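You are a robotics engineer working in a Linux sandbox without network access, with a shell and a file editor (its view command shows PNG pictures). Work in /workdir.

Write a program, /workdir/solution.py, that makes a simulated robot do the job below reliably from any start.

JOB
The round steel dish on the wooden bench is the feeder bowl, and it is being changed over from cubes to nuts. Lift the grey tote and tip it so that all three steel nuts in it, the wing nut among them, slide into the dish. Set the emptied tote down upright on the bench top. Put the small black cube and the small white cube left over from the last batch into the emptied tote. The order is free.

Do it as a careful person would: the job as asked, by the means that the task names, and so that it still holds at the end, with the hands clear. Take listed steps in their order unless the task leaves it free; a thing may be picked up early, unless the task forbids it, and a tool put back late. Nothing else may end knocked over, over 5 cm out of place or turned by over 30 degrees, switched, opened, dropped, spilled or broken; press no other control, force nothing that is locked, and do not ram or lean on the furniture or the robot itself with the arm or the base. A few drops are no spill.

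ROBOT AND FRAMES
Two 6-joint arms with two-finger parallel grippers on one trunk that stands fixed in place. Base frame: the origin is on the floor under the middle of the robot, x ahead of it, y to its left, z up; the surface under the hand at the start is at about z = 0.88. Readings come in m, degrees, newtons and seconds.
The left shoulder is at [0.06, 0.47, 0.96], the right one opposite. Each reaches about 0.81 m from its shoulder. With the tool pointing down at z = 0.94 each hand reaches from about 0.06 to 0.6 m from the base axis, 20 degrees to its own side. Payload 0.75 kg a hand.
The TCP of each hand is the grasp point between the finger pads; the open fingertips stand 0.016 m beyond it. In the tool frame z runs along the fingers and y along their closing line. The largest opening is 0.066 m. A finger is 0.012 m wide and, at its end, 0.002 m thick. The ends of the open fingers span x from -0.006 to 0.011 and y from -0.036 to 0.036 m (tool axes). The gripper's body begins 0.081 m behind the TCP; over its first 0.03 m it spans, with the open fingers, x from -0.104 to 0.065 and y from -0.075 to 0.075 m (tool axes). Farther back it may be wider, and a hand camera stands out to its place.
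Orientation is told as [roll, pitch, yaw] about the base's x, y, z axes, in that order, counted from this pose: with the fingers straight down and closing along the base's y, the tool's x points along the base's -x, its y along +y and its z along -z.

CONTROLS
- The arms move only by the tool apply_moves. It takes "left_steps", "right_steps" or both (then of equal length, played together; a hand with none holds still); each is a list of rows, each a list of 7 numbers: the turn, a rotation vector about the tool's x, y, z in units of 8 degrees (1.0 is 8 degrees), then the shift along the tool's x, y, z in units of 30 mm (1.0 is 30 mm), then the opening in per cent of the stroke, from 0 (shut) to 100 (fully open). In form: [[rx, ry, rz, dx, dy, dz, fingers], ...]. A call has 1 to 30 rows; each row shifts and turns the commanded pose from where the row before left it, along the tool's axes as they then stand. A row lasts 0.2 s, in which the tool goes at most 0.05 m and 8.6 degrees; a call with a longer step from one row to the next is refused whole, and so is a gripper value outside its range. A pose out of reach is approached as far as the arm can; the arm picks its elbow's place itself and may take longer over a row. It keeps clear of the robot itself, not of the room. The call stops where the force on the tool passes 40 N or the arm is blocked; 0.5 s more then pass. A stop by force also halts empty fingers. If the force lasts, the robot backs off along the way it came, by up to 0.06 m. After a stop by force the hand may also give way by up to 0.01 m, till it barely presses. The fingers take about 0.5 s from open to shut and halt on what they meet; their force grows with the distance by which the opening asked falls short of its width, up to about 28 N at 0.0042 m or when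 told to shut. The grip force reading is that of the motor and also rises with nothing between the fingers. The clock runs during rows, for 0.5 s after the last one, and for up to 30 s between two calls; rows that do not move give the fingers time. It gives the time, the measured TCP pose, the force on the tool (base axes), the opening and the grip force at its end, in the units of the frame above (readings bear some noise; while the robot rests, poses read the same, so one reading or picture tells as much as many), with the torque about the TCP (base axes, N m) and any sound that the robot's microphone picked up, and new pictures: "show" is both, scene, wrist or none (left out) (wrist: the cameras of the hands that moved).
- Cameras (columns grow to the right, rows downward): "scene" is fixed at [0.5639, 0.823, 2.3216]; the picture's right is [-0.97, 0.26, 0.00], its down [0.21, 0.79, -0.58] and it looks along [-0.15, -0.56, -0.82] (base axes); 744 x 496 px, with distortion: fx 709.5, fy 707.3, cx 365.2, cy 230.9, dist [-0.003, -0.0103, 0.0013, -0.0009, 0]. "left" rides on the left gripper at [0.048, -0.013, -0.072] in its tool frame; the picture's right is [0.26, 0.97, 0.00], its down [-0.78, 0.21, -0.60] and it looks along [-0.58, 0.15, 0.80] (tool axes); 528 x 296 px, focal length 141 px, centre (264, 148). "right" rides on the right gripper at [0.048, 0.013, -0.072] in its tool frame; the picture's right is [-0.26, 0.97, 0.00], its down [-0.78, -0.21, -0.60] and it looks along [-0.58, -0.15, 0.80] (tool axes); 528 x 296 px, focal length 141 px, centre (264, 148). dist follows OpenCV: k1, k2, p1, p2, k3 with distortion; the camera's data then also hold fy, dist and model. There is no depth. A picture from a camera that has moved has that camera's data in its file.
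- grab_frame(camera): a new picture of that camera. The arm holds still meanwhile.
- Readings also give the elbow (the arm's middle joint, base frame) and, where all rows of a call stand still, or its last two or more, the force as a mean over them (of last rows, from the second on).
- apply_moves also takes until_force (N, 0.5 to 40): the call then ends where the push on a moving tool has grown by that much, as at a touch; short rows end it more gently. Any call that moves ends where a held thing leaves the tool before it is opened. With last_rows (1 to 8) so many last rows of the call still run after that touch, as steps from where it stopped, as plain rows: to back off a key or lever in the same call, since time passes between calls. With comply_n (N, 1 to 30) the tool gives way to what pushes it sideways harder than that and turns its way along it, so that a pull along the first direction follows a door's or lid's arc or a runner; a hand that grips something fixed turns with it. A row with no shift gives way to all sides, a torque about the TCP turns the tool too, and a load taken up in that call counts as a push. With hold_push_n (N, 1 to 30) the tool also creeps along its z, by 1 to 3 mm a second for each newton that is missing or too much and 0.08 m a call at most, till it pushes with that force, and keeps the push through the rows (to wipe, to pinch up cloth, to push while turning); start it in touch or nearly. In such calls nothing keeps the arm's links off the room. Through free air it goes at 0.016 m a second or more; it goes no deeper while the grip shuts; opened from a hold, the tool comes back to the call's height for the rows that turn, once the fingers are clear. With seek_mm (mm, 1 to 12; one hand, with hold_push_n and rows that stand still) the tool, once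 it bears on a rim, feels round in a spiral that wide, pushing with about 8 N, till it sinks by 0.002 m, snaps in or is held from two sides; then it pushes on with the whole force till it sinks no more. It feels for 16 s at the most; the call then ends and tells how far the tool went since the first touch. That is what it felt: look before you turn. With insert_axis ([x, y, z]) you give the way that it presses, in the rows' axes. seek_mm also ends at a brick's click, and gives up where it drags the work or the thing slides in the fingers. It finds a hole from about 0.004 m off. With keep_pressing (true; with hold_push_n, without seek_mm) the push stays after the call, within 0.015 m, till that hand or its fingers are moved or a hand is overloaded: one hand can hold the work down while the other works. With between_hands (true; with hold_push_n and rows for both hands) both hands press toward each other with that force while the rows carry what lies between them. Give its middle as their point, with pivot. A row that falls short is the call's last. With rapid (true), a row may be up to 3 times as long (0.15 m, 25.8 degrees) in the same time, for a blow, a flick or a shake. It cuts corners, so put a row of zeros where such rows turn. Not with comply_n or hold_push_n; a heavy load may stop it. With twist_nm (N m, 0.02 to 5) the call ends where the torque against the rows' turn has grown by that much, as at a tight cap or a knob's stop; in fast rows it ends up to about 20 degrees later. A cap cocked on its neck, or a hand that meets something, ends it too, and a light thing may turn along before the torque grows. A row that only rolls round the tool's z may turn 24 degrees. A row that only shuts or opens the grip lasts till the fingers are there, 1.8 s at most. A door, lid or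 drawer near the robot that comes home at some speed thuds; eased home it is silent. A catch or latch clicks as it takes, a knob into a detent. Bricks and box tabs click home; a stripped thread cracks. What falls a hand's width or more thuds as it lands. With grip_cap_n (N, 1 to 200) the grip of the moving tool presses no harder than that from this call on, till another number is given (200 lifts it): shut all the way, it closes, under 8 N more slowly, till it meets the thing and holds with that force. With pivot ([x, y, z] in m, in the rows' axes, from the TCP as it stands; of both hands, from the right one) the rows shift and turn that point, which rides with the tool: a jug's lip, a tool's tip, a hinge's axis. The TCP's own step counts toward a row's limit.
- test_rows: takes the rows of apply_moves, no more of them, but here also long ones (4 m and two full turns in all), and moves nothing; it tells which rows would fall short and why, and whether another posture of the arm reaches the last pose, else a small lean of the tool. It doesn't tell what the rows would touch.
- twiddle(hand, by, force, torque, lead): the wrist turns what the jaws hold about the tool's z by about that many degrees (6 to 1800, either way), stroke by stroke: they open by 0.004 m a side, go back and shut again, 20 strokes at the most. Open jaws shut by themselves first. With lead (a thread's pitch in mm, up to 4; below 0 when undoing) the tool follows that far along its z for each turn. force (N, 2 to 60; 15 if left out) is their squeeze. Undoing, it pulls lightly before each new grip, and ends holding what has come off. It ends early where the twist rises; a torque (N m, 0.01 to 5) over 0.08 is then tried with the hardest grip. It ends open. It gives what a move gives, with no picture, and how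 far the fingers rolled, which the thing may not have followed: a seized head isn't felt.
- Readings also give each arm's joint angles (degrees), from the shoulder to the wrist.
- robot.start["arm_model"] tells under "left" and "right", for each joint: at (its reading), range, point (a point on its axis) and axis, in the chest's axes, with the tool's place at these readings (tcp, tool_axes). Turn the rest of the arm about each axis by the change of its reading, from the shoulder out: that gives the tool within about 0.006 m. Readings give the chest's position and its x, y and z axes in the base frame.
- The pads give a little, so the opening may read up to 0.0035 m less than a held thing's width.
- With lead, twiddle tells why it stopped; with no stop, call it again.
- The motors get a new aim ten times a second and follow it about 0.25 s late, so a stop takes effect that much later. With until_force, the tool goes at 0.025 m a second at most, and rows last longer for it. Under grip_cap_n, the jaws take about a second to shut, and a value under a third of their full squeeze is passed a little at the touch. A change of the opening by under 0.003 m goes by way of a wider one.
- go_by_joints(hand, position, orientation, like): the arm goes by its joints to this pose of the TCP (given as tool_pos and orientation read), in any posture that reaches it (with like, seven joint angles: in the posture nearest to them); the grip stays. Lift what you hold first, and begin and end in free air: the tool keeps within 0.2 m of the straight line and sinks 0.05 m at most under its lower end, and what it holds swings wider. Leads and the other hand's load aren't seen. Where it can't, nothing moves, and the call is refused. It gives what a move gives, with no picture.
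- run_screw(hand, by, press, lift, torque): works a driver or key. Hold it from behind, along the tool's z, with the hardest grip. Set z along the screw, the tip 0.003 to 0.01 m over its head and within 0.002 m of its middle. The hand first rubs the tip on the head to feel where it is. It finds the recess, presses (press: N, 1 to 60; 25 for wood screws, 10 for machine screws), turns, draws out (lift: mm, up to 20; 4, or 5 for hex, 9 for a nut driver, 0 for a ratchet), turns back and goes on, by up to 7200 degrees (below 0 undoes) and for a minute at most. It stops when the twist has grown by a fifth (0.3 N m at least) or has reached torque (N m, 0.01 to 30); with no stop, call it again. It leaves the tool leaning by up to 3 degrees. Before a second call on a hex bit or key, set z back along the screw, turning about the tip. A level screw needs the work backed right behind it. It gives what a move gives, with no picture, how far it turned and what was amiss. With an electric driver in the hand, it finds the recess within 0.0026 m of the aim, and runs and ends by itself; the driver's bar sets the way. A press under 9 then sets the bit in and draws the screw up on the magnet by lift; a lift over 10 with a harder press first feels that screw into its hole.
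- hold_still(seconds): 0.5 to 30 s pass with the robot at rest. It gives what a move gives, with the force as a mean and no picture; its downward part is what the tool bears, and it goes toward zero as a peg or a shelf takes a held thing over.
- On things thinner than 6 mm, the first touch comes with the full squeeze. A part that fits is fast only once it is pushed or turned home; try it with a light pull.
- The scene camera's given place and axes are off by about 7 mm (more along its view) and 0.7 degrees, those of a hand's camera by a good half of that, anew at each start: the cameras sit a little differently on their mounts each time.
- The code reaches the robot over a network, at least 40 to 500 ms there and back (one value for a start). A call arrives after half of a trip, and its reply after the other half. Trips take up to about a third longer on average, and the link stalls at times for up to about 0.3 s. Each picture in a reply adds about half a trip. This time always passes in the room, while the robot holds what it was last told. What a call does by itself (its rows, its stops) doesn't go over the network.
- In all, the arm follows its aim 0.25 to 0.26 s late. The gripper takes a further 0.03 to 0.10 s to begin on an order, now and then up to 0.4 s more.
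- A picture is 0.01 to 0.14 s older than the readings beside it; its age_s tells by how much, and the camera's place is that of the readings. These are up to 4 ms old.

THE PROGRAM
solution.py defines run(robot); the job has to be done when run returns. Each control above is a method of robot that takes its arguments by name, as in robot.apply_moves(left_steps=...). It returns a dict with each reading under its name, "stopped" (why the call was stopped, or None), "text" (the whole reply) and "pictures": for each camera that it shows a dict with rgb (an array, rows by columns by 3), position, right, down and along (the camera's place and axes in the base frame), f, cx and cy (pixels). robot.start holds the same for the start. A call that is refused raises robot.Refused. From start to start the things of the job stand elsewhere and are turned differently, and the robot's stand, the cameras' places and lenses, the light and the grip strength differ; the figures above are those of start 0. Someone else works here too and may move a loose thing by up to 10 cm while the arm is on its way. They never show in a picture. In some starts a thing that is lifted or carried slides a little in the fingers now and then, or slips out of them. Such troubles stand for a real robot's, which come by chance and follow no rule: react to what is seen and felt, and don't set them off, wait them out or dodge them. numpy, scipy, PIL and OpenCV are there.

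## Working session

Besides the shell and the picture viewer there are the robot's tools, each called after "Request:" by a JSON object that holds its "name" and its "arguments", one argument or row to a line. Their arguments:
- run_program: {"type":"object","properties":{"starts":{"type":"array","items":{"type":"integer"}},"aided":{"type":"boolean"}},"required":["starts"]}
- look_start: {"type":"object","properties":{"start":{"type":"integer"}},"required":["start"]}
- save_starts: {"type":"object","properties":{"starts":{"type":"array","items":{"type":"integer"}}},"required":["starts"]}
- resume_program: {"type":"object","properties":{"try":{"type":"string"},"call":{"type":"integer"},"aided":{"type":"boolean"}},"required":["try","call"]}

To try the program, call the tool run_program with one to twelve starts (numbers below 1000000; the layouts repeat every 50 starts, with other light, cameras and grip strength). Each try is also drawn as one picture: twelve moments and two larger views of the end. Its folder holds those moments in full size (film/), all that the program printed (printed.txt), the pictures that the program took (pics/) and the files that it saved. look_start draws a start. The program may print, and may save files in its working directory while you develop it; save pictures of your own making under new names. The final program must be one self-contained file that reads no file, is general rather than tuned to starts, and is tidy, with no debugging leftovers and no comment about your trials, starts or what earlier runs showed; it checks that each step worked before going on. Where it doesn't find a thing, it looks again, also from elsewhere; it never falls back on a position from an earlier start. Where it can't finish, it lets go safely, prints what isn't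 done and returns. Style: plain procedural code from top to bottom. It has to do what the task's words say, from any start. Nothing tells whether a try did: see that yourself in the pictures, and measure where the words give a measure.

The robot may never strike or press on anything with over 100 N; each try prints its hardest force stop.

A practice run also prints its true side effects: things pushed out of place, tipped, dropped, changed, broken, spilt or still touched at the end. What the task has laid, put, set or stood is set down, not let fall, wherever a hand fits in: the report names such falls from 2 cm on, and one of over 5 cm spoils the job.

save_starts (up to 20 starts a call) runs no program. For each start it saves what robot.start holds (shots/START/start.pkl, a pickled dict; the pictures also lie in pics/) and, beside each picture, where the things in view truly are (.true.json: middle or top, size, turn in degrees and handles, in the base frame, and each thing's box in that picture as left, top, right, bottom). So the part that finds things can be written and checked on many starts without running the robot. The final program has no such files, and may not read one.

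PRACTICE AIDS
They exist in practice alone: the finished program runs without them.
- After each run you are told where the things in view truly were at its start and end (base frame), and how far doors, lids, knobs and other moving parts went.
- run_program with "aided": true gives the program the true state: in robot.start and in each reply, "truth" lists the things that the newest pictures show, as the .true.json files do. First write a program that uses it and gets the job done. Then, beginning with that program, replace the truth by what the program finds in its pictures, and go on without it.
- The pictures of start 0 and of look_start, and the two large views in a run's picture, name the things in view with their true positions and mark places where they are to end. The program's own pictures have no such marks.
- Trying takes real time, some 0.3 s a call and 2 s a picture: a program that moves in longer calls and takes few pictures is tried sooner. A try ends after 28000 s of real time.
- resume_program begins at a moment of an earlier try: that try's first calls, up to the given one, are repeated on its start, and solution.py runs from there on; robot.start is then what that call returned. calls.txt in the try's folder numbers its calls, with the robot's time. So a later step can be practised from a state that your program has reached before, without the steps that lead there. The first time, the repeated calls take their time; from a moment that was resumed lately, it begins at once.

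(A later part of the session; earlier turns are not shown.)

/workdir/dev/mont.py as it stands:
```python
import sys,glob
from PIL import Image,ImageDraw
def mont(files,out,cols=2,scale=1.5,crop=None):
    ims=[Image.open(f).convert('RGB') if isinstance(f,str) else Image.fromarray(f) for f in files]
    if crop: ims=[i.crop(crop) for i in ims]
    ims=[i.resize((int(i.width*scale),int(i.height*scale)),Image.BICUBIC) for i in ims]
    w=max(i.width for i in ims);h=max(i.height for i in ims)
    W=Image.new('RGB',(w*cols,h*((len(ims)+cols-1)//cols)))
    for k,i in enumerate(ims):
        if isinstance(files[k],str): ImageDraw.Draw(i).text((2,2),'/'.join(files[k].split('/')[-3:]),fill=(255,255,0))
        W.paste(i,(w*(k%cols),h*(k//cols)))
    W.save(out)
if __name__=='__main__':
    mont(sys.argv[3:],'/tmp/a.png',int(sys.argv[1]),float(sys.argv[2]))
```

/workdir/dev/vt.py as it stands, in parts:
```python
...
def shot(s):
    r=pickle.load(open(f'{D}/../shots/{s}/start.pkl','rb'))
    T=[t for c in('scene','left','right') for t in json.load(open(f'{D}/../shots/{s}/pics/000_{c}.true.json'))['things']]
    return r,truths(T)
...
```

```bash
cd /workdir/dev; cat src/d_job.py; cat src/z_debug.py; cat build.sh
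```

```text
# ---------------------------------------------------------------- the tote

TOTE_LEAN = 24
DROOP = turn(-8 * Y)


def stretch(hand, place, frame):
    """How nearly an arm is stretched in a pose: 0 at ease, 1 near the end of its reach."""
    return max(0, (length(place - HAND * frame[:, 2] - shoulder(hand)) - 0.525) / 0.06)


def overreach(place):
    """How far a place lies beyond the distance at which the right shoulder can lift the tote with ease."""
    return max(0, length((place - shoulder("right"))[:2]) - LIFTING_REACH)


def free_place():
    """Where to stand the tote: near where it stood, clear of the other things and in easy reach of both hands."""
    home, frame = STATE["first scene"]["map"]["tote"]
    home, best = home + STATE["scene shift"], None
    for shift in box_points([min(NEAREST_STAND - home[0], -0.03), -0.12, 0], [0.02, 0.08, 0], 0.0101):
        cost = (length(shift) / 0.08) ** 2 + (overreach(home + shift + frame @ TOTE_GRIP) / 0.008) ** 2
        for hand, side in SIDE.items():
            cost += 3 * stretch(hand, home + shift - 0.04 * side * Y, frame @ pointing(-90 * side, 35)) ** 2
        for name, (place, _) in THINGS.items():
            if name == "dish" or (name in CUBES and name not in STATE["stowed"]):
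                gap = (abs((place - home - shift) @ frame)[:2] - TOTE_HALF).max()
                cost += 3 * np.exp(-(gap - (DISH_RADIUS if name == "dish" else 0.025)) / 0.015)
        if best is None or cost < best[0]:
            best = cost, home + shift
    return best[1], frame


def hand_for_tote(place, frame):
    """The right hand's pose that brings the held tote to a pose."""
    offset, hand_frame = STATE["hold"]
    return place + frame @ TOTE_GRIP + offset, frame @ hand_frame


def held_tote():
    """The pose of the held tote, going by the right hand's readings."""
    offset, hand_frame = STATE["hold"]
    place, facing = tool_pose("right")
    frame = facing @ hand_frame.T
    return place - offset - frame @ TOTE_GRIP, frame


def see_held_tote(view):
    """Measure how the tote lies in the hand, as this camera has it; tells whether it was made out."""
    guess = held_tote()
    pivot = guess[0] + guess[1] @ TOTE_GRIP
    matches = [refine(view, "tote", guess, pivot, size * np.array([0.02, 0.02, 0.02, 0, 7, 7, 7]), tries)
               for size, tries in ((0.4, 600), (1, 6000))]
    (place, frame), merit = max(matches, key=lambda match: match[1])
    if merit < 0.33:
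        return False
    here, facing = tool_pose("right")
    STATE["hold"] = here - place - frame @ TOTE_GRIP, frame.T @ facing
    return True


def grip_tote(hand, aside):
    """Shut a hand on the tote's near long wall, so far to its own side of the middle; gives the tote's place."""
    grip, hold = TOTE_GRIP + aside * SIDE[hand] * Y, pointing(-90 * SIDE[hand], TOTE_LEAN)
    stages = [(grip + [0, back * SIDE[hand], up], hold) for back, up in ((0.1, 0.13), (0.04, 0.09), (0, 0))]
    place = close_in(hand, "tote", stages, 2)
    set_fingers(hand, 0)
    if not 0.002 < grip_width(hand) < 0.017:
        raise Setback("the fingers missed the tote's wall")
    return place


def slide_tote():
    """Slide the tote to a free place with the nearer hand."""
    hand = "left" if THINGS["tote"][0][1] > 0 else "right"
    place = grip_tote(hand, 0.07)
    stand, frame = free_place()
    here, facing = tool_pose(hand)
    swing = frame @ THINGS["tote"][1].T
    there = place + stand - THINGS["tote"][0] + swing @ (here - place)
    move(hand, there + 0.003 * Z, swing @ facing, SLOW, within=0.01)
    set_fingers(hand, 100)
    rise(hand)


def take_tote():
    """Grip the tote with the right hand, draw it near enough to be lifted, and lift it."""
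    place, frame = THINGS["tote"]
    if stretch("right", place + frame @ TOTE_GRIP, frame @ pointing(90, TOTE_LEAN)) > 1.1:
        slide_tote()
        locate(["tote"])
    calibrate(grip_tote("right", 0))
    place, frame = THINGS["tote"]
    here, facing = tool_pose("right")
    STATE["right"]["load"], STATE["trail"], STATE["stood"], STATE["landings"] = "tote", [], False, 0
    STATE["first hold"] = STATE["hold"] = here - place - frame @ TOTE_GRIP, DROOP @ frame.T @ facing
    if overreach(here) > 0.005:
        here = here + free_place()[0] - place
        move("right", here + 0.005 * Z, facing, SLOW)
    level = frame @ STATE["hold"][1]
    move("right", here + 0.04 * Z, level, SLOW, within=0.02)
    if not holds("right"):
        raise Setback("the tote slipped")
    STATE["right"]["firm"] = True
    move("right", here + [-0.015, -0.025, 0.11], level, SLOW, within=0.025)


def carry(place, frame, pace=EASY):
    """Move the hand that holds the tote, and remember the way back."""
    STATE["trail"].append(tool_pose("right"))
    move("right", place, frame, pace)


def pouring_pose(dish, direction, tilt, height):
    """The right hand's pose that holds the tote's lip at a height over the dish's rim, short of its middle."""
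    frame = tipped(direction, tilt, 21)
    lip = dish + (DISH_HEIGHT + height) * Z - 0.022 * turn(direction * Z) @ X
    return hand_for_tote(lip - frame @ TOTE_LIP, frame)


def see_pour(dish, measured):
    """Look with the left hand: tells whether the held tote was made out, and gives the dish's pose near a guess."""
    view = take_view("left")
    made_out = see_held_tote(view)
    cv2.fillConvexPoly(view["open"], silhouette(view, "tote", *held_tote()), 0)
    doubt, least, farthest = (0.25, 0.33, 0.02) if measured else (1, 0.4, 0.13)
    spread = doubt * np.array([0.025, 0.025, 0.004, 0, 3.5, 3.5, 3.5])
    seen, merit = refine(view, "dish", dish, view["position"], spread, 6000)
    return made_out, seen if merit > least and length(seen[0] - dish[0]) < farthest else None


def watch_dish():
    """Hold the left hand's camera low, facing the held tote and the dish; gives the dish's pose as it sees it."""
    for bearing in (-82, -97, -72):
        frame = pointing(bearing, 73)
        places = [THINGS["dish"][0] + 0.17 * Z - back * turn(bearing * Z) @ X for back in (0.36, 0.4, 0.45, 0.5)]
        nearest = max(places, key=lambda place: min(slack("left", place, frame), 22))
        travel("left", *within_reach("left", nearest, frame))
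        made_out, seen = see_pour(THINGS["dish"], measured=False)
        if made_out and seen:
            return seen
    raise Setback("can't see the tote over the dish")


def tip_tote(steepest):
    """Swing the tote round, gather the nuts in one corner and let them slide over it into the dish."""
    for place, attitude, pace in (((0.35, -0.12, 1.14), (-40, 0, 0), EASY), ((0.41, -0.15, 1.17), (-90, 22, 10), EASY),
                                  ((0.44, -0.16, 1.22), (-98, 58, 22), SLOW), ((0.45, -0.16, 1.23), (-98, 70, 42), SLOW)):
        carry(place, tipped(*attitude) @ STATE["hold"][1], pace)
    dish = THINGS["dish"][0]
    direction = heading(dish - shoulder("right")) - 134
    move("right", *pouring_pose(dish + [-0.03, 0.02, 0], direction, 80, 0.11), EASY, within=0.02)
    STATE["trail"].append(tool_pose("right"))
    seen = watch_dish()
    dish = seen[0] + DISH_HEIGHT * (seen[1][:, 2] - Z)

    stages = [(82, 0.075), (93, 0.038), (101, 0.016)] + [(tilt, 0.007) for tilt in np.linspace(107, steepest, 6)]
    stage = 0
    for _ in range(3 * len(stages)):
        tilt, height = stages[stage]
        move("right", *pouring_pose(dish, direction, tilt, height), SLOW if tilt < 100 else SLOW / 2, within=0.007)
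        if stage == len(stages) - 1:
            STATE["robot"].hold_still(seconds=1)
            STATE["pours"] += 1
            move("right", *pouring_pose(dish, direction, 115, 0.06), EASY)
            return
        if not see_pour(seen, measured=True)[1]:
            raise Setback("the dish is no longer under the tote")
        miss = length(pouring_pose(dish, direction, tilt, height)[0] - tool_pose("right")[0])
        if miss < 0.015:
            stage += 1
        elif miss > 0.04:
            stage = 0
    raise Setback("the tote won't stay over the dish")


def set_tote_down():
    """Bring the tote back the way it came, stand it on a free place and let go."""
    park("left")
    firm = STATE["right"]["firm"]
    while len(STATE["trail"]) > 1:
        place, frame = STATE["trail"].pop()
        move("right", *within_reach("right", place + (0 if firm else 0.03) * Z, frame), EASY)
        if len(STATE["trail"]) == 3:
            note(take_view("scene"), ("dish", *CUBES))
    stand, frame = free_place()
    STATE["hold"] = STATE["first hold"]
    place, facing = hand_for_tote(stand, frame)
    STATE["landings"] += 1
    if STATE["landings"] > 3:
        here, facing = tool_pose("right")
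        place[:2] = here[:2]
    elif firm:
        move("right", *within_reach("right", place + 0.09 * Z, facing), EASY)
        if see_held_tote(take_view("scene")):
            level, facing = hand_for_tote(stand, frame)
            place[:2] = level[:2]
        move("right", place + 0.03 * Z, facing, SLOW, within=0.008)
    else:
        # A tote that has slid hangs askew from its flange, so its far side lands first.
        facing = frame @ DROOP.T @ frame.T @ facing
        for offset in ([0.04, -0.01, 0.16], [0.04, 0, 0.125], [0, 0, 0.09], [0, 0, 0.05]):
            if tool_pose("right")[0][2] > place[2] + offset[2]:
                move("right", *within_reach("right", place + frame @ offset, facing), SLOW)
    lower("right", place, facing)
    THINGS["tote"], STATE["stood"] = (stand, frame), True
    set_fingers("right", 100)
    move("right", *within_reach("right", place + frame @ [0, -0.06, 0.11], facing))


def outlook(hand):
    """The pose, relative to the tote, from which a hand sees the tote's floor."""
    place, frame = THINGS["tote"]
    poses = [(np.array([0, SIDE[hand] * back, 0.18]), pointing(-82 * SIDE[hand], lean))
             for back, lean in ((0.06, 14), (0.08, 20), (0.11, 28))]
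    return max(poses, key=lambda pose: min(slack(hand, place + frame @ pose[0], frame @ pose[1]), 12))


def look_into_tote(hand):
    """A hand camera's view of the tote's floor, and the tote's pose in it."""
    place, frame = THINGS["tote"]
    offset, facing = outlook(hand)
    travel(hand, place + frame @ offset, frame @ facing)
    view = take_view(hand)
    seen = spot(view, "tote", THINGS["tote"])
    if not seen:
        raise Setback("the tote is not standing where it should")
    return view, seen


def nuts_in_dish():
    """Look into the dish; tells roughly how many nuts it holds. Nuts that lie in a heap count for less."""
    dish = THINGS["dish"][0]
    facing = pointing(heading(dish - shoulder("right")), 20)
    travel("right", dish + 0.01 * Z - 0.13 * facing[:, 2], facing)
    view = take_view("right")
    seen = spot(view, "dish", THINGS["dish"])
    if not seen:
        raise Setback("the dish is not where it was")
    return clutter(view, *seen) / NUT_CLUTTER


def nuts_in_tote():
    """Look for nuts on the tote's floor; the more speaks for their being out, the clearer a glint has to be."""
    view, seen = look_into_tote("right")
    return glint(view, *seen) > 0.1 * (STATE["pours"] + ramp(STATE["in dish"], 1.5, 2.8))


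def empty_tote(attempt):
    scene = locate(["tote", "dish"] if attempt else list(SHAPE))
    STATE.setdefault("first scene", scene)
    full = not STATE["pours"] or nuts_in_tote()
    if full or not STATE["stood"]:
        take_tote()
        if full:
            tip_tote(138 if STATE["pours"] else 133)
        set_tote_down()
    if attempt < ATTEMPTS - 2:
        STATE["in dish"] = nuts_in_dish()
    if nuts_in_tote():
        raise Setback("there are still nuts in the tote")
    STATE["spilt"] = novelty(STATE["first scene"], locate([])) > 0.15


# ---------------------------------------------------------------- the cubes

CUBE_OPENING, RELEASE_OPENING = 80, 58


def cube_grip(frame):
    """The TCP's place on a cube, such that the fingers cross its middle and their tips stay off the bench."""
    return 0.0195 * Z - frame @ [0.0025, 0, 0.006]


def plan_pick(name):
    """The hand, and its frame relative to a cube, with the most room to see and take it; and whether that is ample."""
    place, frame = THINGS[name]
    points = hand_points(CUBE_OPENING)
    options = []
    for hand, side, askew, lean in itertools.product(SIDE, (0, 90, 180, 270), (-20, -10, 0, 10, 20), range(0, 41, 10)):
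        facing = frame @ pointing(side + askew, lean)
        room = ease(hand, points, place + cube_grip(facing), facing, 0.13)
        if room > 0:
            room *= ramp(clearance(np.linspace(place + 0.025 * Z, place + facing @ [0.048, 0, -0.22], 30)), -0.002, 0.015)
        options.append((room - 0.003 * abs(lean - 24) - 0.001 * askew ** 2, hand, side + askew, lean))
    score, hand, yaw, lean = max(options)
    if score < -0.5:
        raise Setback(f"the {name} is out of reach")
    return hand, pointing(yaw, lean), score > 0.2


def plan_put(hand):
    """The hand's pose, relative to the tote, that has the most room to put a cube on its floor, or None."""
    tote, frame = THINGS["tote"]
    points = hand_points(RELEASE_OPENING)
    other = next(iter(STATE["stowed"].values()), 0.025 * SIDE[hand] * Y)  # The other cube, or the place kept for it.
    options = []
    for y, lean in itertools.product(np.linspace(-0.08, 0.08, 17), (20, 25, 30, 35)):
        facing = pointing(-90 * SIDE[hand], lean)
        place = [0, y, TOTE_FLOOR] + cube_grip(facing)
        apart = ramp(np.hypot(other[0], other[1] - y), 0.036, 0.06) * ramp(abs(y), 0.2, 0.04)
        options.append((apart * ease(hand, points, tote + frame @ place, frame @ facing, 0.15), (place, facing)))
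    score, pose = max(options, key=lambda option: option[0])
    return pose if score > 0 else None


def cube_in_tote(hand, name):
    """Look whether a cube lies in the tote, where it was to be put or elsewhere, and note where."""
    view, (tote, frame) = look_into_tote(hand)
    seen = spot(view, name, (tote + frame @ STATE["aimed"][name], frame)) or spot(view, name)
    if seen and (abs((seen[0] - tote) @ frame)[:2] < TOTE_LIP[:2]).all():
        STATE["stowed"][name] = (seen[0] - tote) @ frame
    return name in STATE["stowed"]


def stow_cube(attempt, name):
    if name in STATE["aimed"]:
        for hand in SIDE:
            locate(["tote"])
            if cube_in_tote(hand, name):
                return
    locate(["tote", "dish", name], from_close=[name] if attempt % 2 else [])
    hand, frame, ample = plan_pick(name)
    if not plan_put(hand) or (not ample and length(free_place()[0] - THINGS["tote"][0]) > 0.02):
        slide_tote()
        raise Setback("the tote had to be moved first")

    STATE[hand]["opening"] = CUBE_OPENING
    close_in(hand, name, [(cube_grip(frame) - back * frame[:, 2], frame) for back in (0.13, 0.045, 0)], 2)
    set_fingers(hand, 0)
    STATE[hand]["load"] = name
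    if not holds(hand):
        raise Setback(f"the fingers missed the {name}")
    STATE["carried"][name] = here, facing = tool_pose(hand)
    STATE[hand]["firm"] = True
    move(hand, here + 0.05 * Z, facing, SLOW)

    place, frame = plan_put(hand)
    STATE["aimed"][name] = place * [1, 1, 0]
    close_in(hand, "tote", [outlook(hand), (place - 0.15 * frame[:, 2], frame), (place + 0.014 * Z, frame)], 1)
    here, facing = tool_pose(hand)
    lower(hand, here - 0.014 * Z, facing)
    set_fingers(hand, RELEASE_OPENING)
    move(hand, here - 0.14 * facing[:, 2] + 0.02 * Z, facing, EASY)
    STATE[hand]["opening"] = 100
    if not cube_in_tote(hand, name):
        raise Setback(f"the {name} is not to be seen in the tote")


# ---------------------------------------------------------------- the job

def let_go():
    """Set down whatever the hands hold, open them and take them clear of the bench."""
    for hand in SIDE:
        load = STATE[hand]["load"]
        if load:
            set_fingers(hand, 0)
        if load == "tote" and grip_width(hand) > GOOD_WIDTH[load][0]:
            set_tote_down()
        elif load in STATE["carried"] and holds(hand):
            place, facing = STATE["carried"][load]
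            travel(hand, place + 0.01 * Z, facing, EASY)
            lower(hand, place, facing)
        if STATE[hand]["opening"] == 0:
            set_fingers(hand, RELEASE_OPENING)
        rise(hand)
        STATE[hand]["opening"] = 100
        park(hand)


def persist(step, *names):
    """Try a step until it has worked, making things safe after each setback; tells whether it did."""
    for attempt in range(ATTEMPTS):
        try:
            let_go()
            if step:
                step(attempt, *names)
            return True
        except (Setback, STATE["robot"].Refused) as setback:
            print(f"Setback: {setback}.")
    return False


def begin(robot):
    THINGS.clear()
    STATE.clear()
    STATE.update({"robot": robot, "reply": robot.start, "scene shift": np.zeros(3),
                  "pours": 0, "stood": True, "in dish": 0, "spilt": False, "carried": {}, "aimed": {}, "stowed": {}})
    STATE["wood"] = {camera: wood_colour(picture["rgb"]) for camera, picture in robot.start["pictures"].items()}
    for hand in SIDE:
        STATE[hand] = {"command": tool_pose(hand), "opening": 100, "lead": np.zeros(3), "twist": np.zeros(3),
                       "load": None, "firm": False}


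def run(robot):
    begin(robot)
    emptied = persist(empty_tote)
    done = {"tote emptied and set down": emptied,
            "nuts seen in the dish and none beside it": STATE["in dish"] > 1.5 and not STATE["spilt"]}
    for name in CUBES:
        done[name + " put into the tote"] = emptied and persist(stow_cube, name)
    done["hands clear"] = persist(None)
    for part, worked in done.items():
        print("Done:" if worked else "NOT DONE:", part)


import pickle as _pk, time as _time, traceback as _tb, sys as _sys
np.set_printoptions(precision=3,suppress=True,linewidth=250)
_OUT=[];_LOG=[]
def _say(*a): _OUT.append(' '.join(str(x) for x in a))
def _who():
    return '/'.join(f.name for f in _tb.extract_stack() if f.name in('locate','take_tote','tip_tote','set_tote_down','stow_cube','close_in','let_go','park','see_pour','watch_dish','nuts_in_dish','pick_cube','put_cube','look_into_tote','lower'))
def _wrap(name,after):
    f=globals()[name]
    def g(*a,**k):
        try: r=f(*a,**k)
        except Setback as e:
            _say('!!SETBACK in',name,e);raise
        after(r,*a,**k);return r
    globals()[name]=g
def _amove(r,h,p,R,*a,**k):
    q=STATE['reply'];_say(f"{q['t']:.1f}",_who(),h[0],np.array(q[h+'_tool_pos']),'err',np.int32((tool_pose(h)[0]-p)*1000),'lead',np.int32(STATE[h]['lead']*1000),'F',int(length(q[h+'_ft_force'])),'w',q[h+'_grip_width'],'q',np.int32(np.delete(q[h+'_joint angles'],2)))
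class _Proxy:
    def __init__(s,r): s.r=r;s.start=r.start;s.Refused=r.Refused
    def __getattr__(s,n):
        def f(**k):
            r=getattr(s.r,n)(**k)
            for l in r['text'].split('\n'):
                if any(w in l for w in('stopped','out of reach','leant','heard','left the')): _say('!!',r.get('t'),_who(),l[:150])
            for h in SIDE:
                if STATE[h]['load'] and r.get(h+'_grasp_force',99)<16: _say('!!',r.get('t'),_who(),'weak grip',h,r[h+'_grasp_force'],r[h+'_grip_width'],r[h+'_tool_pos'])
            d={x:y for x,y in r.items() if x not in('text','arm_model')}
            if n=='grab_frame': d={**{x:y for x,y in STATE['reply'].items() if x!='text'},**d}
            _LOG.append((_who(),d));return r
        return f
_wrap('move',_amove)
_wrap('search',lambda r,v,n,*a:_say('    search',n,'wrist' if v['on hand'] else 'scene',np.round([m[1] for m in r],2),r[0][0][0],np.int32(turn_vector(r[0][0][1]))))
_M=[0]
_wrap('refine',lambda r,*a:_M.append(r[1]))
_wrap('see_held_tote',lambda r,v:_say('    held',r,np.array(_M[-2:]),np.int32(STATE['hold'][0]*1000),np.int32(turn_vector(pointing(90,24)@STATE['hold'][1].T))))
_wrap('plan_pick',lambda r,*a:_say('    pick',r[0],r[1][:,2],r[2]))
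_wrap('plan_put',lambda r,*a:_say('    put',r and (r[0],r[1][:,2])))
_wrap('lower',lambda r,h,p,R:_say('    lowered',h,np.int32((tool_pose(h)[0]-p)*1000)))
_wrap('glint',lambda r,*a:_say('    glint',r))
_wrap('novelty',lambda r,*a:_say('    novelty',r))
_wrap('clutter',lambda r,*a:_say('    clutter',r))
_wrap('cube_in_tote',lambda r,h,n:_say('    in tote',n,STATE['stowed'].get(n)))
_wrap('see_pour',lambda r,g,**k:_say('    dish',round(_M[-1],2),r[1] and np.int32(1000*(r[1][0]-g[0]))))
_wrap('calibrate',lambda r,*a:_say('    shift',STATE['scene shift']))
_wrap('free_place',lambda r,*a:_say('    free',r[0]-THINGS['tote'][0]))
import os as _os
_START=int(_os.getcwd().split('start')[-1].split('_')[0])
_SLIPS={305:('tote',24,20),308:('white cube',2,60),344:('black cube',6,60)}
_play=play;_N={}
def play(hand,poses):
    arm=STATE[hand];k=_SLIPS.get(_START)
    if arm['firm']:
        _N[arm['load']]=_N.get(arm['load'],0)+1
        if k and k[:2]==(arm['load'],_N[arm['load']]):
            r=STATE['robot'].apply_moves(**{hand+'_steps':[[0]*6+[k[2]]]*3+[[0]*7]*(arm['load']=='tote')})
            _say('!! injected',r['t'],_who())
    return _play(hand,poses)
def _shove(to):
    global free_place
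    f=free_place;free_place=lambda:to;slide_tote();free_place=f;_say('!! shoved')
_take=take_tote
def take_tote():
    if _START==304 and not _N.get('s'): _N['s']=1;_shove((THINGS['tote'][0]+[.09,.03,0],turn(6*Z)));locate(['tote'])
    _take()
_stow=stow_cube
def stow_cube(a,n):
    if _START==336 and not _N.get('s'):
        _N['s']=1;p=THINGS['tote'][0].copy();p[1]=THINGS[n][0][1]+.165;p[0]+=.03;_shove((p,np.eye(3)))
    _stow(a,n)
_run=run
def run(robot):
    import os;_say('cwd',os.getcwd())
    _LOG.append(('start',robot.start))
    try: _run(_Proxy(robot))
    except Exception: _say('!!CRASH',_tb.format_exc());raise
    finally:
        _pk.dump(_LOG,open('log.pkl','wb'));open('out.txt','w').write('\n'.join(_OUT)+'\n')
#!/bin/sh
cd /workdir/dev/src; if [ "$1" = final ]; then cat a_head.py b_vision.py c_motion.py d_job.py; else cat a_head.py b_vision.py c_motion.py d_job.py z_debug.py; fi > /workdir/solution.py
```

```bash
cd /workdir; ls; ls -d */*1142* */*1146* 2>/dev/null; cat dev/vt.py; cat dev/sm.py; cat dev/ed.py; grep -n "search dish\|shift\|SETBACK\|search tote scene" */024_start1142/out.txt | head -80
```

```text
__pycache__
dev
pics
runs
shots
solution.py
start0
summ.py
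runs/024_start1142
runs/024_start1146
import pickle,json,glob,time,sys,os
D=os.path.dirname(os.path.abspath(__file__))
exec(''.join(open(D+'/src/'+f+'.py').read() for f in('a_head','b_vision','c_motion','d_job')))
_mk=make_view
def make_view(p,*a):
    v=_mk(p,*a);v['rgb']=p['rgb'];return v
from mont import mont
np.set_printoptions(precision=3,suppress=True,linewidth=220)
def draw(view,items,scale=2,base=None):
    im=cv2.resize(view['rgb'] if base is None else base,None,fx=scale,fy=scale,interpolation=cv2.INTER_CUBIC)
    for name,m in items:
        s=SHAPE[name];eye=m['frame'].T@(view['position']-m['place'])
        a=((eye-s[:,:3])*s[:,6:9]).sum(1)>0;b=((eye-s[:,:3])*s[:,9:12]).sum(1)>0
        uv=(project(view,m['place']+s[:,:3]@m['frame'].T)+.5)*scale-.5
        for p,i,j,w in zip(uv,a,b,s[:,12]):
            if (i!=j or (i and w>0)) and abs(p).max()<1e4: cv2.circle(im,tuple(int(round(x*8)) for x in p),10,(255,0,0) if i!=j else (0,255,0),-1,cv2.LINE_AA,3)
    return im
def shot(s):
    r=pickle.load(open(f'{D}/../shots/{s}/start.pkl','rb'))
    T=[t for c in('scene','left','right') for t in json.load(open(f'{D}/../shots/{s}/pics/000_{c}.true.json'))['things']]
    return r,truths(T)
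def truths(T):
    o={}
    for t in T:
        n={'grey tote':'tote','steel parts dish':'dish'}.get(t['name'])
        if t['name']=='cube' and t['centre'][1]<.55: n='white cube' if t['centre'][1]>0 else 'black cube'
        if n: o[n]=t
    return o
def pose(r,h): return np.array(r[h+'_tool_pos']),Rotation.from_euler('xyz',r[h+'_orientation'],degrees=True).as_matrix()@DOWN
def mv(r,c,r0): return make_view(r['pictures'][c],wood_colour(r0['pictures'][c]['rgb']),None if c=='scene' else (*pose(r,c),r[c+'_grip_width']))
def log(d): return pickle.load(open(f'{D}/../runs/{d}/log.pkl','rb'))
from scipy.optimize import least_squares
def true_tote(t,R0):
    def f(v):
        R=turn(v)@R0;a=-R[:,1];n=np.hypot(a[0],a[1])
        return np.r_[((np.degrees(np.arctan2(a[1],a[0]))-t['yaw']+180)%360-180)*n,np.degrees(np.arccos(np.clip(R[2,2],-1,1)))-t['tilt'],(np.abs(R[2])@[.2,.3,.12]-np.diff(t['foot_top_z'])[0])*700,v*.03]
    R=turn(least_squares(f,np.full(3,.1)).x)@R0
    return np.array(t['centre'])-.06*R[:,2],R
TOTE_HOLD=pointing(90,24)
from vt import *
for p in sorted(glob.glob(f'../runs/{sys.argv[1]}*')):
    d=p.split('/')[-1];L=log(d);O=open(p+'/out.txt').read().split('\n')
    g=lambda k:[round(float(l.split()[1]),3) for l in O if l.startswith('    '+k)]
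    print('==',d,'glint',g('glint'),'clutter',g('clutter'),'nov',g('novelty'),'dish',min(g('dish')+[1]))
    last=None
    for l in O:
        if l.startswith('!!'):
            k=l.split()[2:5]
            if k!=last: print('  ',l[:150])
            last=k
    if 'truth' not in L[0][1]: continue
    dish=truths(L[0][1]['truth'])['dish'];lips=[];nuts=None
    for w,r in L:
        if 'truth' not in r or not r.get('pictures'): continue
        T=truths(r['truth']);dish=T.get('dish',dish)
        if 'tip_tote' in w and 'tote' in T and T['tote']['tilt']>103:
            pl,R=true_tote(T['tote'],pose(r,'right')[1]@(DROOP@TOTE_HOLD).T)
            e=pl+R@TOTE_LIP-[*dish['centre'][:2],BENCH+DISH_HEIGHT];lips.append(f"{T['tote']['tilt']:.0f}:{np.int32(e*1000)}")
        if 'nuts_in_dish' in w: nuts=[(int(1000*np.hypot(*np.subtract(t['centre'],dish['centre'])[:2])),t['centre'][2]) for t in r['truth'] if 'nut' in t['name']]
    print('   lip',' '.join(lips[::2]),'nuts',nuts)
def sub(f,a,b):
    f='/workdir/dev/src/'+{'a':'a_head','b':'b_vision','c':'c_motion','d':'d_job','z':'z_debug'}[f]+'.py'
    s=open(f).read();assert s.count(a)==1,(f,a[:40],s.count(a));open(f,'w').write(s.replace(a,b))
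4:    search tote scene [0.49 0.27 0.24] [0.415 0.057 0.865] [1 2 0]
5:    search dish scene [0.45 0.44 0.41] [ 0.68  -0.439  0.889] [ 0 -1 -8]
17:    search tote scene [0.4  0.4  0.28] [0.411 0.063 0.871] [1 0 0]
18:    search dish scene [0.44 0.42 0.31] [ 0.68  -0.44   0.888] [-1 -1  6]
19:    shift [ 0.008 -0.026  0.   ]
33:!!SETBACK in move the left hand can't reach [ 0.73 -0.11  1.07]
37:    search dish scene [0.78 0.21 0.2 ] [ 0.471 -0.229  0.874] [1 1 0]
49:    search tote scene [0.31 0.26 0.25] [0.381 0.044 0.877] [ 1  0 -1]
50:    search dish scene [0.54 0.42 0.4 ] [ 0.469 -0.226  0.876] [1 0 4]
65:    search tote scene [0.33 0.27 0.25] [0.378 0.042 0.877] [0 1 0]
66:    search dish scene [0.43 0.26 0.26] [ 0.693 -0.471  0.885] [-1 -1 10]
67:    shift [ 0.026 -0.033  0.   ]
76:!!SETBACK in move the right hand can't reach [ 0.71 -0.34  1.23]
78:    search dish scene [0.78 0.21 0.19] [ 0.488 -0.236  0.874] [ 1  0 -5]
90:    search tote scene [0.34 0.27 0.22] [0.368 0.04  0.877] [ 0  0 -2]
91:    search dish scene [0.55 0.45 0.44] [ 0.489 -0.235  0.874] [1 0 9]
108:    search tote scene [0.34 0.24 0.24] [0.365 0.04  0.878] [ 0  1 -1]
109:    search dish scene [0.45 0.43 0.37] [ 0.705 -0.468  0.891] [-1  0  1]
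110:    shift [ 0.045 -0.031  0.   ]
117:!!SETBACK in move the right hand can't reach [ 0.72 -0.33  1.23]
119:    search dish scene [0.78 0.22 0.19] [ 0.508 -0.235  0.873] [1 1 0]
131:    search tote scene [0.34 0.24 0.19] [0.373 0.057 0.877] [2 0 1]
132:    search dish scene [0.65 0.44 0.23] [ 0.507 -0.234  0.873] [ 1  0 -5]
147:    search tote scene [0.33 0.24 0.22] [0.38  0.049 0.872] [1 1 1]
148:    search dish scene [0.44 0.44 0.26] [ 0.724 -0.469  0.889] [-1 -1 -5]
149:    shift [ 0.064 -0.047  0.   ]
156:!!SETBACK in move the right hand can't reach [ 0.74 -0.35  1.23]
158:    search dish scene [0.7  0.21 0.18] [ 0.527 -0.25   0.873] [1 0 2]
170:    search tote scene [0.32 0.24 0.2 ] [0.383 0.042 0.873] [2 0 2]
171:    search dish scene [0.65 0.2  0.19] [ 0.526 -0.249  0.875] [1 0 2]
182:    search tote scene [0.38 0.26 0.19] [0.379 0.046 0.872] [ 2 -1  4]
183:    search dish scene [0.7  0.21 0.2 ] [ 0.526 -0.25   0.874] [1 0 2]
184:    shift [ 0.007 -0.034  0.   ]
225:    search dish scene [0.79 0.2  0.2 ] [ 0.469 -0.236  0.876] [1 0 3]
238:    search dish wrist [0.8  0.34 0.23] [ 0.463 -0.231  0.877] [0 2 2]
244:    search tote scene [0.33 0.24 0.23] [0.378 0.035 0.875] [0 1 0]
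245:    search dish scene [0.57 0.45 0.43] [ 0.47  -0.236  0.875] [ 2  1 -3]
249:    search tote scene [0.34 0.23 0.23] [0.377 0.034 0.875] [0 1 0]
250:    search dish scene [0.56 0.44 0.24] [ 0.469 -0.235  0.876] [2 0 5]
282:    search tote scene [0.34 0.24 0.22] [0.378 0.035 0.875] [0 1 0]
283:    search dish scene [0.6  0.43 0.42] [ 0.469 -0.236  0.875] [2 0 2]
```

```bash
cd /workdir; ls runs/024_start1142 runs/024_start1142/pics | head -80; ls runs | wc -l; ls shots | wc -l; ls shots | tr '\n' ' '; df -h . | tail -1; cat runs/024_start1142/printed.txt
```

```text
runs/024_start1142:
calls.txt
film
film.png
log.pkl
out.txt
pics
printed.txt
solution.py

runs/024_start1142/pics:
000_left.json
000_left.png
000_right.json
000_right.png
000_scene.json
000_scene.png
004_scene.json
004_scene.png
006_right.json
006_right.png
010_right.json
010_right.png
013_right.json
013_right.png
018_scene.json
018_scene.png
044_left.json
044_left.png
053_scene.json
053_scene.png
063_scene.json
063_scene.png
080_scene.json
080_scene.png
082_right.json
082_right.png
085_right.json
085_right.png
087_right.json
087_right.png
091_right.json
091_right.png
094_right.json
094_right.png
099_scene.json
099_scene.png
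120_scene.json
120_scene.png
129_scene.json
129_scene.png
144_scene.json
144_scene.png
146_right.json
146_right.png
148_right.json
148_right.png
151_right.json
151_right.png
153_right.json
153_right.png
156_right.json
156_right.png
158_right.json
158_right.png
163_scene.json
163_scene.png
182_scene.json
182_scene.png
191_scene.json
191_scene.png
208_scene.json
208_scene.png
210_right.json
210_right.png
212_right.json
212_right.png
214_right.json
214_right.png
218_right.json
145
50
0 1 10 11 12 13 14 15 16 17 18 19 2 20 21 22 23 24 25 26 27 28 29 3 30 31 32 33 34 35 36 37 38 39 4 40 41 42 43 44 45 46 47 48 49 5 6 7 8 9 /dev/vda        252G  6.5G   75G   8% /
Setback: the left hand can't reach [ 0.73 -0.11  1.07].
Setback: the right hand can't reach [ 0.71 -0.34  1.23].
Setback: the right hand can't reach [ 0.72 -0.33  1.23].
Setback: the right hand can't reach [ 0.74 -0.35  1.23].
Done: tote emptied and set down
NOT DONE: nuts seen in the dish and none beside it
Done: black cube put into the tote
Done: white cube put into the tote
Done: hands clear
```

```bash
cd /workdir; for k in tote dish; do echo $k; cat runs/01[5-9]*/out.txt runs/02*/out.txt | grep "search $k scene" | sed 's/\[/ /g;s/\]/ /g' | awk '{printf "%.2f\n", int($4*50)/50}' | sort | uniq -c | tr '\n' ';'; echo; done; grep -H "search dish scene" runs/01[5-9]*/out.txt runs/02*/out.txt | sed 's/\[/ /g;s/\]/ /g' | awk '$5<0.5' | cut -c1-140 | head -70
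```

```text
tote
      2 0.30;      5 0.32;      5 0.34;      2 0.36;      4 0.38;      6 0.40;      4 0.42;     22 0.44;     16 0.46;     21 0.48;     31 0.50;     22 0.52;     29 0.54;     74 0.56;     34 0.58;     32 0.60;     18 0.62;     20 0.64;     10 0.66;     24 0.68;     29 0.70;     20 0.72;     19 0.74;      2 0.76;      1 0.78;      2 0.80;      4 0.82;      1 0.84;
dish
      2 0.24;      3 0.26;      5 0.28;      3 0.30;      4 0.32;      5 0.34;      2 0.36;     13 0.38;      3 0.40;     15 0.42;     13 0.44;      9 0.46;      5 0.48;      9 0.50;     17 0.52;     17 0.54;     17 0.56;      9 0.58;     19 0.60;     22 0.62;     20 0.64;     32 0.66;     32 0.68;     40 0.70;     33 0.72;     38 0.74;     51 0.76;     39 0.78;     31 0.80;     28 0.82;      6 0.84;
runs/015_start146/out.txt:    search dish scene  0.29 0.26 0.21    0.489 -0.25   0.879   0 0 0 
runs/015_start4/out.txt:    search dish scene  0.33 0.28 0.23    0.534 -0.222  0.88    0 0 0 
runs/015_start4/out.txt:    search dish scene  0.43 0.27 0.22    0.53  -0.214  0.88    1 1 1 
runs/015_start7/out.txt:    search dish scene  0.45 0.22 0.17    0.52  -0.288  0.881    0 -1 -1 
runs/016_start1/out.txt:    search dish scene  0.39 0.19 0.18    0.492 -0.286  0.877    1  0 -5 
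runs/016_start146/out.txt:    search dish scene  0.29 0.25 0.19    0.488 -0.252  0.88     0  0 -2 
runs/016_start4/out.txt:    search dish scene  0.32 0.26 0.23    0.535 -0.222  0.88     0  0 -1 
runs/016_start4/out.txt:    search dish scene  0.45 0.21 0.21    0.524 -0.203  0.882   0 0 0 
runs/017_start304/out.txt:    search dish scene  0.3  0.26 0.23    0.547 -0.212  0.877    0  0 -2 
runs/017_start306/out.txt:    search dish scene  0.43 0.22 0.19    0.55  -0.302  0.88    -1  0  3 
runs/017_start307/out.txt:    search dish scene  0.43 0.18 0.16    0.52  -0.279  0.881    0  0 -2 
runs/017_start308/out.txt:    search dish scene  0.27 0.24 0.24    0.707 -0.382  0.881   0 0 0 
runs/018_start308/out.txt:    search dish scene  0.29 0.26 0.24    0.707 -0.381  0.881   0 0 0 
runs/018_start336/out.txt:    search dish scene  0.39 0.23 0.21    0.617 -0.235  0.88    0 0 0 
runs/018_start336/out.txt:    search dish scene  0.39 0.24 0.22    0.616 -0.235  0.881   0 0 0 
runs/019_start401/out.txt:    search dish scene  0.3  0.22 0.19    0.5   -0.286  0.88     1 -1  0 
runs/019_start404/out.txt:    search dish scene  0.4  0.23 0.21    0.538 -0.209  0.883    0  0 -3 
runs/019_start404/out.txt:    search dish scene  0.39 0.24 0.19    0.538 -0.21   0.883   0 0 4 
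runs/019_start407/out.txt:    search dish scene  0.35 0.25 0.21    0.514 -0.282  0.882    0  0 -1 
runs/019_start412/out.txt:    search dish scene  0.38 0.15 0.15    0.464 -0.358  0.879    1  0 -3 
runs/019_start416/out.txt:    search dish scene  0.34 0.22 0.17    0.487 -0.281  0.886   -2  0  3 
runs/019_start423/out.txt:    search dish scene  0.49 0.49 0.16    0.512 -0.281  0.887    0  0 -2 
runs/019_start434/out.txt:    search dish scene  0.28 0.27 0.2     0.477 -0.288  0.88    0 0 1 
runs/019_start445/out.txt:    search dish scene  0.24 0.23 0.2     0.316 -0.222  0.882   0 0 3 
runs/020_start1009/out.txt:    search dish scene  0.47 0.45 0.23    0.544 -0.322  0.889   0 0 6 
runs/020_start1009/out.txt:    search dish scene  0.44 0.24 0.19    0.544 -0.329  0.884   0 0 0 
runs/021_start1015/out.txt:    search dish scene  0.47 0.23 0.21    0.611 -0.261  0.879   0 0 1 
runs/022_start1102/out.txt:    search dish scene  0.25 0.23 0.19    0.501 -0.257  0.878   0 0 6 
runs/022_start1105/out.txt:    search dish scene  0.44 0.22 0.2     0.56  -0.292  0.883   0 0 0 
runs/022_start1106/out.txt:    search dish scene  0.47 0.18 0.17    0.555 -0.315  0.884   -1  0 -5 
runs/022_start1108/out.txt:    search dish scene  0.46 0.45 0.26    0.561 -0.285  0.88    0 0 0 
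runs/022_start1108/out.txt:    search dish scene  0.42 0.2  0.2     0.548 -0.293  0.88     0  0 -2 
runs/022_start1109/out.txt:    search dish scene  0.38 0.2  0.18    0.517 -0.343  0.88     0 -1  0 
runs/022_start1109/out.txt:    search dish scene  0.37 0.2  0.2     0.517 -0.338  0.883    0 -1 -3 
runs/022_start1109/out.txt:    search dish scene  0.44 0.42 0.12    0.521 -0.332  0.883   -1 -1  0 
runs/022_start1109/out.txt:    search dish scene  0.49 0.23 0.19    0.52  -0.333  0.886   -2  0 -3 
runs/022_start1109/out.txt:    search dish scene  0.49 0.25 0.19    0.52  -0.333  0.887   -1  0 -4 
runs/022_start1110/out.txt:    search dish scene  0.28 0.21 0.18    0.536 -0.344  0.881    0  0 -2 
runs/022_start1113/out.txt:    search dish scene  0.43 0.25 0.25    0.515 -0.272  0.878    2  0 -1 
runs/022_start1113/out.txt:    search dish scene  0.41 0.27 0.25    0.525 -0.272  0.88    1 0 1 
runs/022_start1114/out.txt:    search dish scene  0.42 0.22 0.19    0.528 -0.332  0.881   0 0 0 
runs/022_start1117/out.txt:    search dish scene  0.46 0.46 0.23    0.484 -0.352  0.881   1 0 4 
runs/022_start1117/out.txt:    search dish scene  0.39 0.22 0.21    0.498 -0.337  0.879    2  0 -1 
runs/022_start1118/out.txt:    search dish scene  0.47 0.21 0.17    0.486 -0.289  0.881    0 -1 -1 
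runs/022_start1119/out.txt:    search dish scene  0.34 0.19 0.18    0.471 -0.3    0.881    0  0 -3 
runs/023_start1120/out.txt:    search dish scene  0.45 0.25 0.24    0.583 -0.351  0.879   0 0 3 
runs/023_start1120/out.txt:    search dish scene  0.44 0.23 0.19    0.567 -0.284  0.88     0 -1 -4 
runs/023_start1120/out.txt:    search dish scene  0.42 0.27 0.22    0.564 -0.29   0.881   0 0 0 
runs/023_start1120/out.txt:    search dish scene  0.41 0.41 0.27    0.561 -0.279  0.888   0 0 3 
runs/023_start1120/out.txt:    search dish scene  0.45 0.43 0.28    0.561 -0.277  0.889   0 0 1 
runs/023_start1120/out.txt:    search dish scene  0.43 0.43 0.29    0.561 -0.279  0.888    0  0 -4 
runs/023_start1120/out.txt:    search dish scene  0.43 0.42 0.29    0.562 -0.279  0.888   0 0 1 
runs/023_start1120/out.txt:    search dish scene  0.43 0.28 0.27    0.564 -0.29   0.881    0 -1 -7 
runs/023_start1120/out.txt:    search dish scene  0.42 0.42 0.28    0.565 -0.292  0.88     0 -1  0 
runs/023_start1120/out.txt:    search dish scene  0.42 0.27 0.24    0.564 -0.291  0.881    0 -1 -7 
runs/023_start1120/out.txt:    search dish scene  0.43 0.42 0.28    0.561 -0.279  0.888   -1  0 -5 
runs/023_start1121/out.txt:    search dish scene  0.38 0.35 0.27    0.703 -0.493  0.883   0 0 2 
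runs/023_start1121/out.txt:    search dish scene  0.32 0.22 0.21    0.466 -0.31   0.88     0  0 -3 
runs/023_start1122/out.txt:    search dish scene  0.35 0.25 0.21    0.595 -0.328  0.88    1 0 0 
runs/023_start1124/out.txt:    search dish scene  0.39 0.25 0.2     0.536 -0.268  0.883    0 -1 -3 
runs/023_start1124/out.txt:    search dish scene  0.32 0.21 0.21    0.538 -0.27   0.882   0 0 1 
runs/023_start1124/out.txt:    search dish scene  0.38 0.23 0.22    0.508 -0.267  0.883   0 0 1 
runs/023_start1124/out.txt:    search dish scene  0.38 0.23 0.21    0.508 -0.267  0.883    0 -1  1 
runs/023_start1124/out.txt:    search dish scene  0.38 0.23 0.21    0.508 -0.267  0.883    0 -1 -6 
runs/023_start1125/out.txt:    search dish scene  0.43 0.18 0.16    0.533 -0.262  0.882    0  0 -1 
runs/023_start1130/out.txt:    search dish scene  0.46 0.46 0.26    0.582 -0.354  0.88     0 -1  0 
runs/023_start1131/out.txt:    search dish scene  0.46 0.23 0.23    0.493 -0.33   0.881   1 0 0 
runs/023_start1131/out.txt:    search dish scene  0.38 0.37 0.22    0.491 -0.318  0.887   -1 -1  0 
runs/023_start1131/out.txt:    search dish scene  0.35 0.19 0.18    0.481 -0.323  0.882   0 0 2 
runs/023_start1132/out.txt:    search dish scene  0.48 0.2  0.2     0.467 -0.264  0.883    0  0 -3 
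```

```bash
cd /workdir/dev; python3 -c "
import cv2,numpy as np
f=lambda n:cv2.imread('../runs/024_start1142/pics/'+n+'_scene.png')
cv2.imwrite('/tmp/a.png',np.vstack([np.hstack([f('004'),f('018')]),np.hstack([f('080'),f('144')])]))"
```

```text
(no output)
```

View /tmp/a.png

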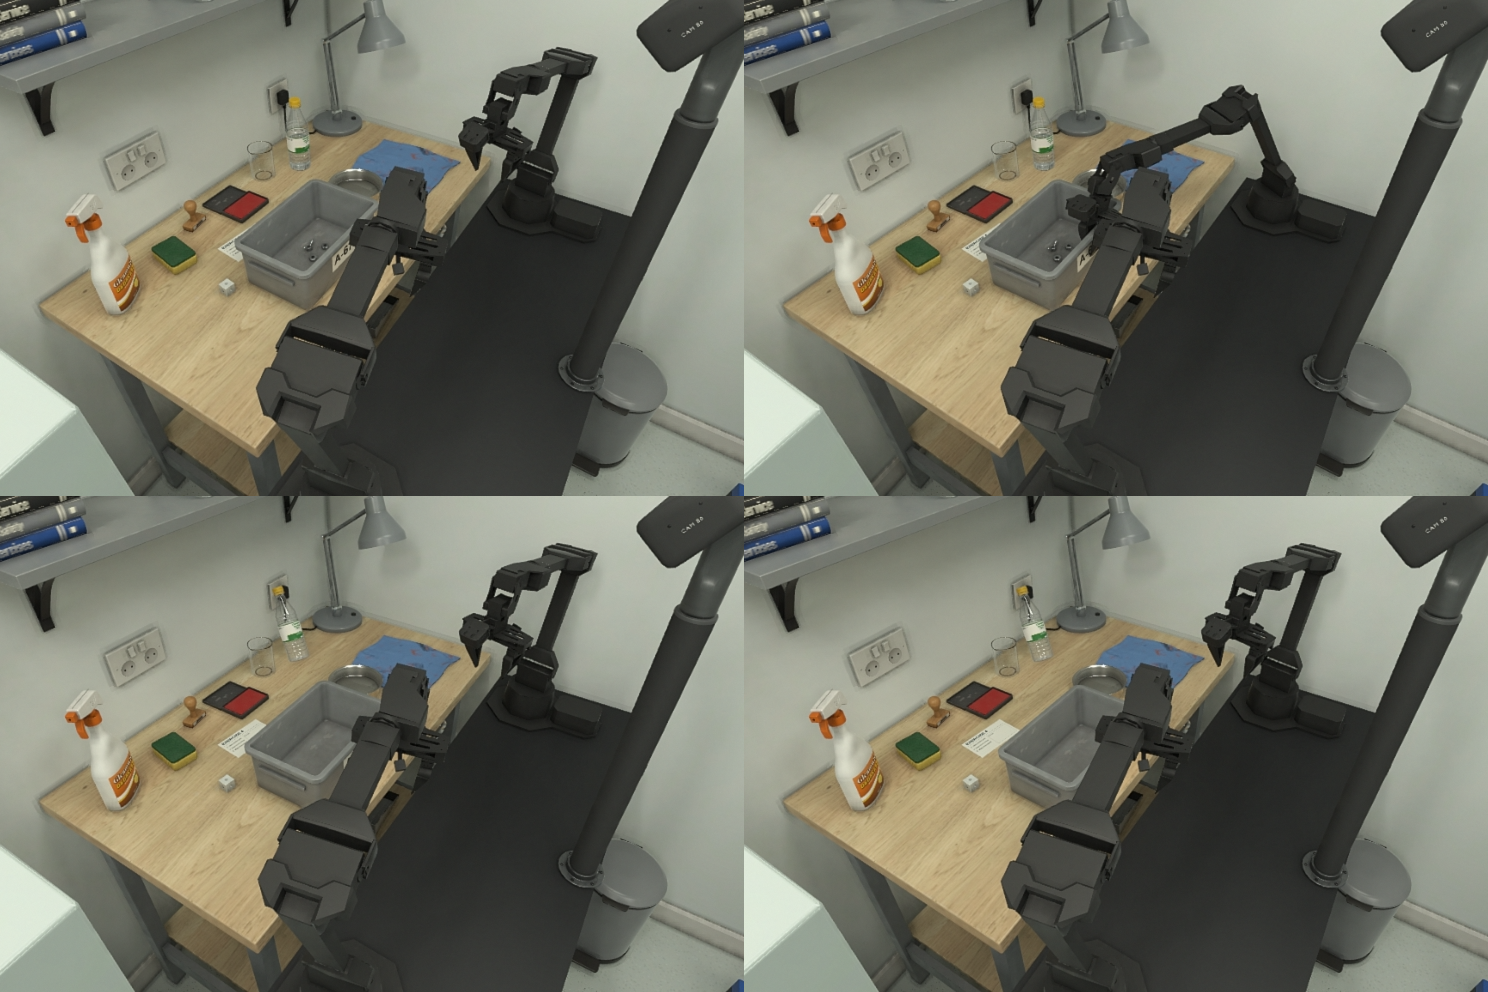

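```bash
cd /workdir/dev; cat u1.py; cat u7.py; python3 - <<'E'
from vt import *
R={}
for s in range(50):
    r,T=shot(s)
    for n,t in T.items(): R.setdefault(n,[]).append(np.r_[t['centre'][:2],np.hypot(*t['centre'][:2])])
    for c in('scene','left','right'):
        for t in json.load(open(f'../shots/{s}/pics/000_{c}.true.json'))['things']:
            if 'lamp' in t['name']: R.setdefault('lamp',[]).append(np.r_[t['centre'][:2],np.hypot(*t['centre'][:2])])
for n,v in R.items(): print(n,len(v),np.min(v,0),np.max(v,0))
E
ls ../runs/024_start1142/film; python3 -c "
import cv2,numpy as np,glob
P=sorted(glob.glob('../runs/024_start1142/pics/*_scene.png'))
cv2.imwrite('/tmp/a.png',np.hstack([cv2.resize(cv2.imread(p)[60:220,220:400],None,fx=1.6,fy=1.6) for p in (P[2],P[3],P[4],P[-1])]));print(P[2],P[3],P[4],P[-1])"
```

```text
from vt import *
ims=[]
_sh=shades
def shades(v,im,P):
    global best
    s=_sh(v,im,P);best=project(v,P[s.ravel().argmax()]);return s
import vt;vt.shades=shades
for d in sys.argv[1:]:
    L=log(d);a=[r for w,r in L if 'scene' in (r.get('pictures') or {}) and w=='locate'];V=[]
    for r in (a[0],a[-1]):
        v=mv(r,'scene',L[0][1]);note(v,SHAPE);V.append(dict(v,map=dict(THINGS)))
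    print(d,novelty(*V));u,w=np.int32(best)
    ims.append(np.vstack([cv2.resize(v['rgb'][max(w-40,0):max(w-40,0)+80,u-40:u+40],None,fx=3,fy=3,interpolation=cv2.INTER_CUBIC) for v in V]))
cv2.imwrite('/tmp/a.png',np.hstack(ims)[...,::-1])
from vt import *
def novelty2(before, after):
    still = np.float32(cv2.morphologyEx(before["light"], cv2.MORPH_GRADIENT, np.ones((7, 7))) < 0.6)
    for view in (before, after):
        for name, pose in view["map"].items():
            outline = silhouette(view, name, *pose)
            cv2.fillConvexPoly(still, outline, 0)
            cv2.polylines(still, [outline], True, 0, 14 if name == "tote" else 10)
    change = cv2.GaussianBlur((after["colour"] - before["colour"]) * still[..., None], (0, 0), 1.2)
    change = length(change - cv2.GaussianBlur(change, (0, 0), 4)) * cv2.erode(still, np.ones((5,5)))
    bench = after["map"]["dish"][0] + box_points([-0.2, -0.2, 0], [0.2, 0.2, 0], 0.003)
    return shades(after, change, bench[bench[:, 0] > WORK_AREA[0][0] + 0.1]).max()
R=[]
for p in sorted(sum((glob.glob('../runs/'+a+'*') for a in sys.argv[1:]),[])):
    d=p[8:];L=log(d);a=[r for w,r in L if 'scene' in (r.get('pictures') or {}) and w=='locate'][:1]+[r for w,r in L if 'scene' in (r.get('pictures') or {}) and 'stow' in w][:1];V=[]
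    if len(a)<2: continue
    THINGS.clear()
    for r in a:
        v=mv(r,'scene',L[0][1]);note(v,SHAPE);V.append(dict(v,map=dict(THINGS)))
    if 'dish' in THINGS: R.append((round(float(novelty(*V)),3),round(float(novelty2(*V)),3),d))
print(len(R),[r for r in sorted(R)[::-1] if max(r[:2])>.055])
tote 50 [ 0.42 -0.05  0.42] [0.47  0.05  0.473]
dish 50 [ 0.44  -0.349  0.526] [ 0.614 -0.193  0.676]
black cube 50 [ 0.24  -0.343  0.287] [ 0.422 -0.146  0.532]
white cube 48 [0.31  0.137 0.366] [0.541 0.339 0.589]
lamp 6 [ 0.656 -0.51   0.831] [ 0.656 -0.51   0.831]
00_0s.png
01_29s.png
02_73s.png
03_101s.png
04_137s.png
05_192s.png
06_244s.png
07_325s.png
08_378s.png
09_424s.png
10_487s.png
11_549s.png
../runs/024_start1142/pics/018_scene.png ../runs/024_start1142/pics/053_scene.png ../runs/024_start1142/pics/063_scene.png ../runs/024_start1142/pics/419_scene.png
```

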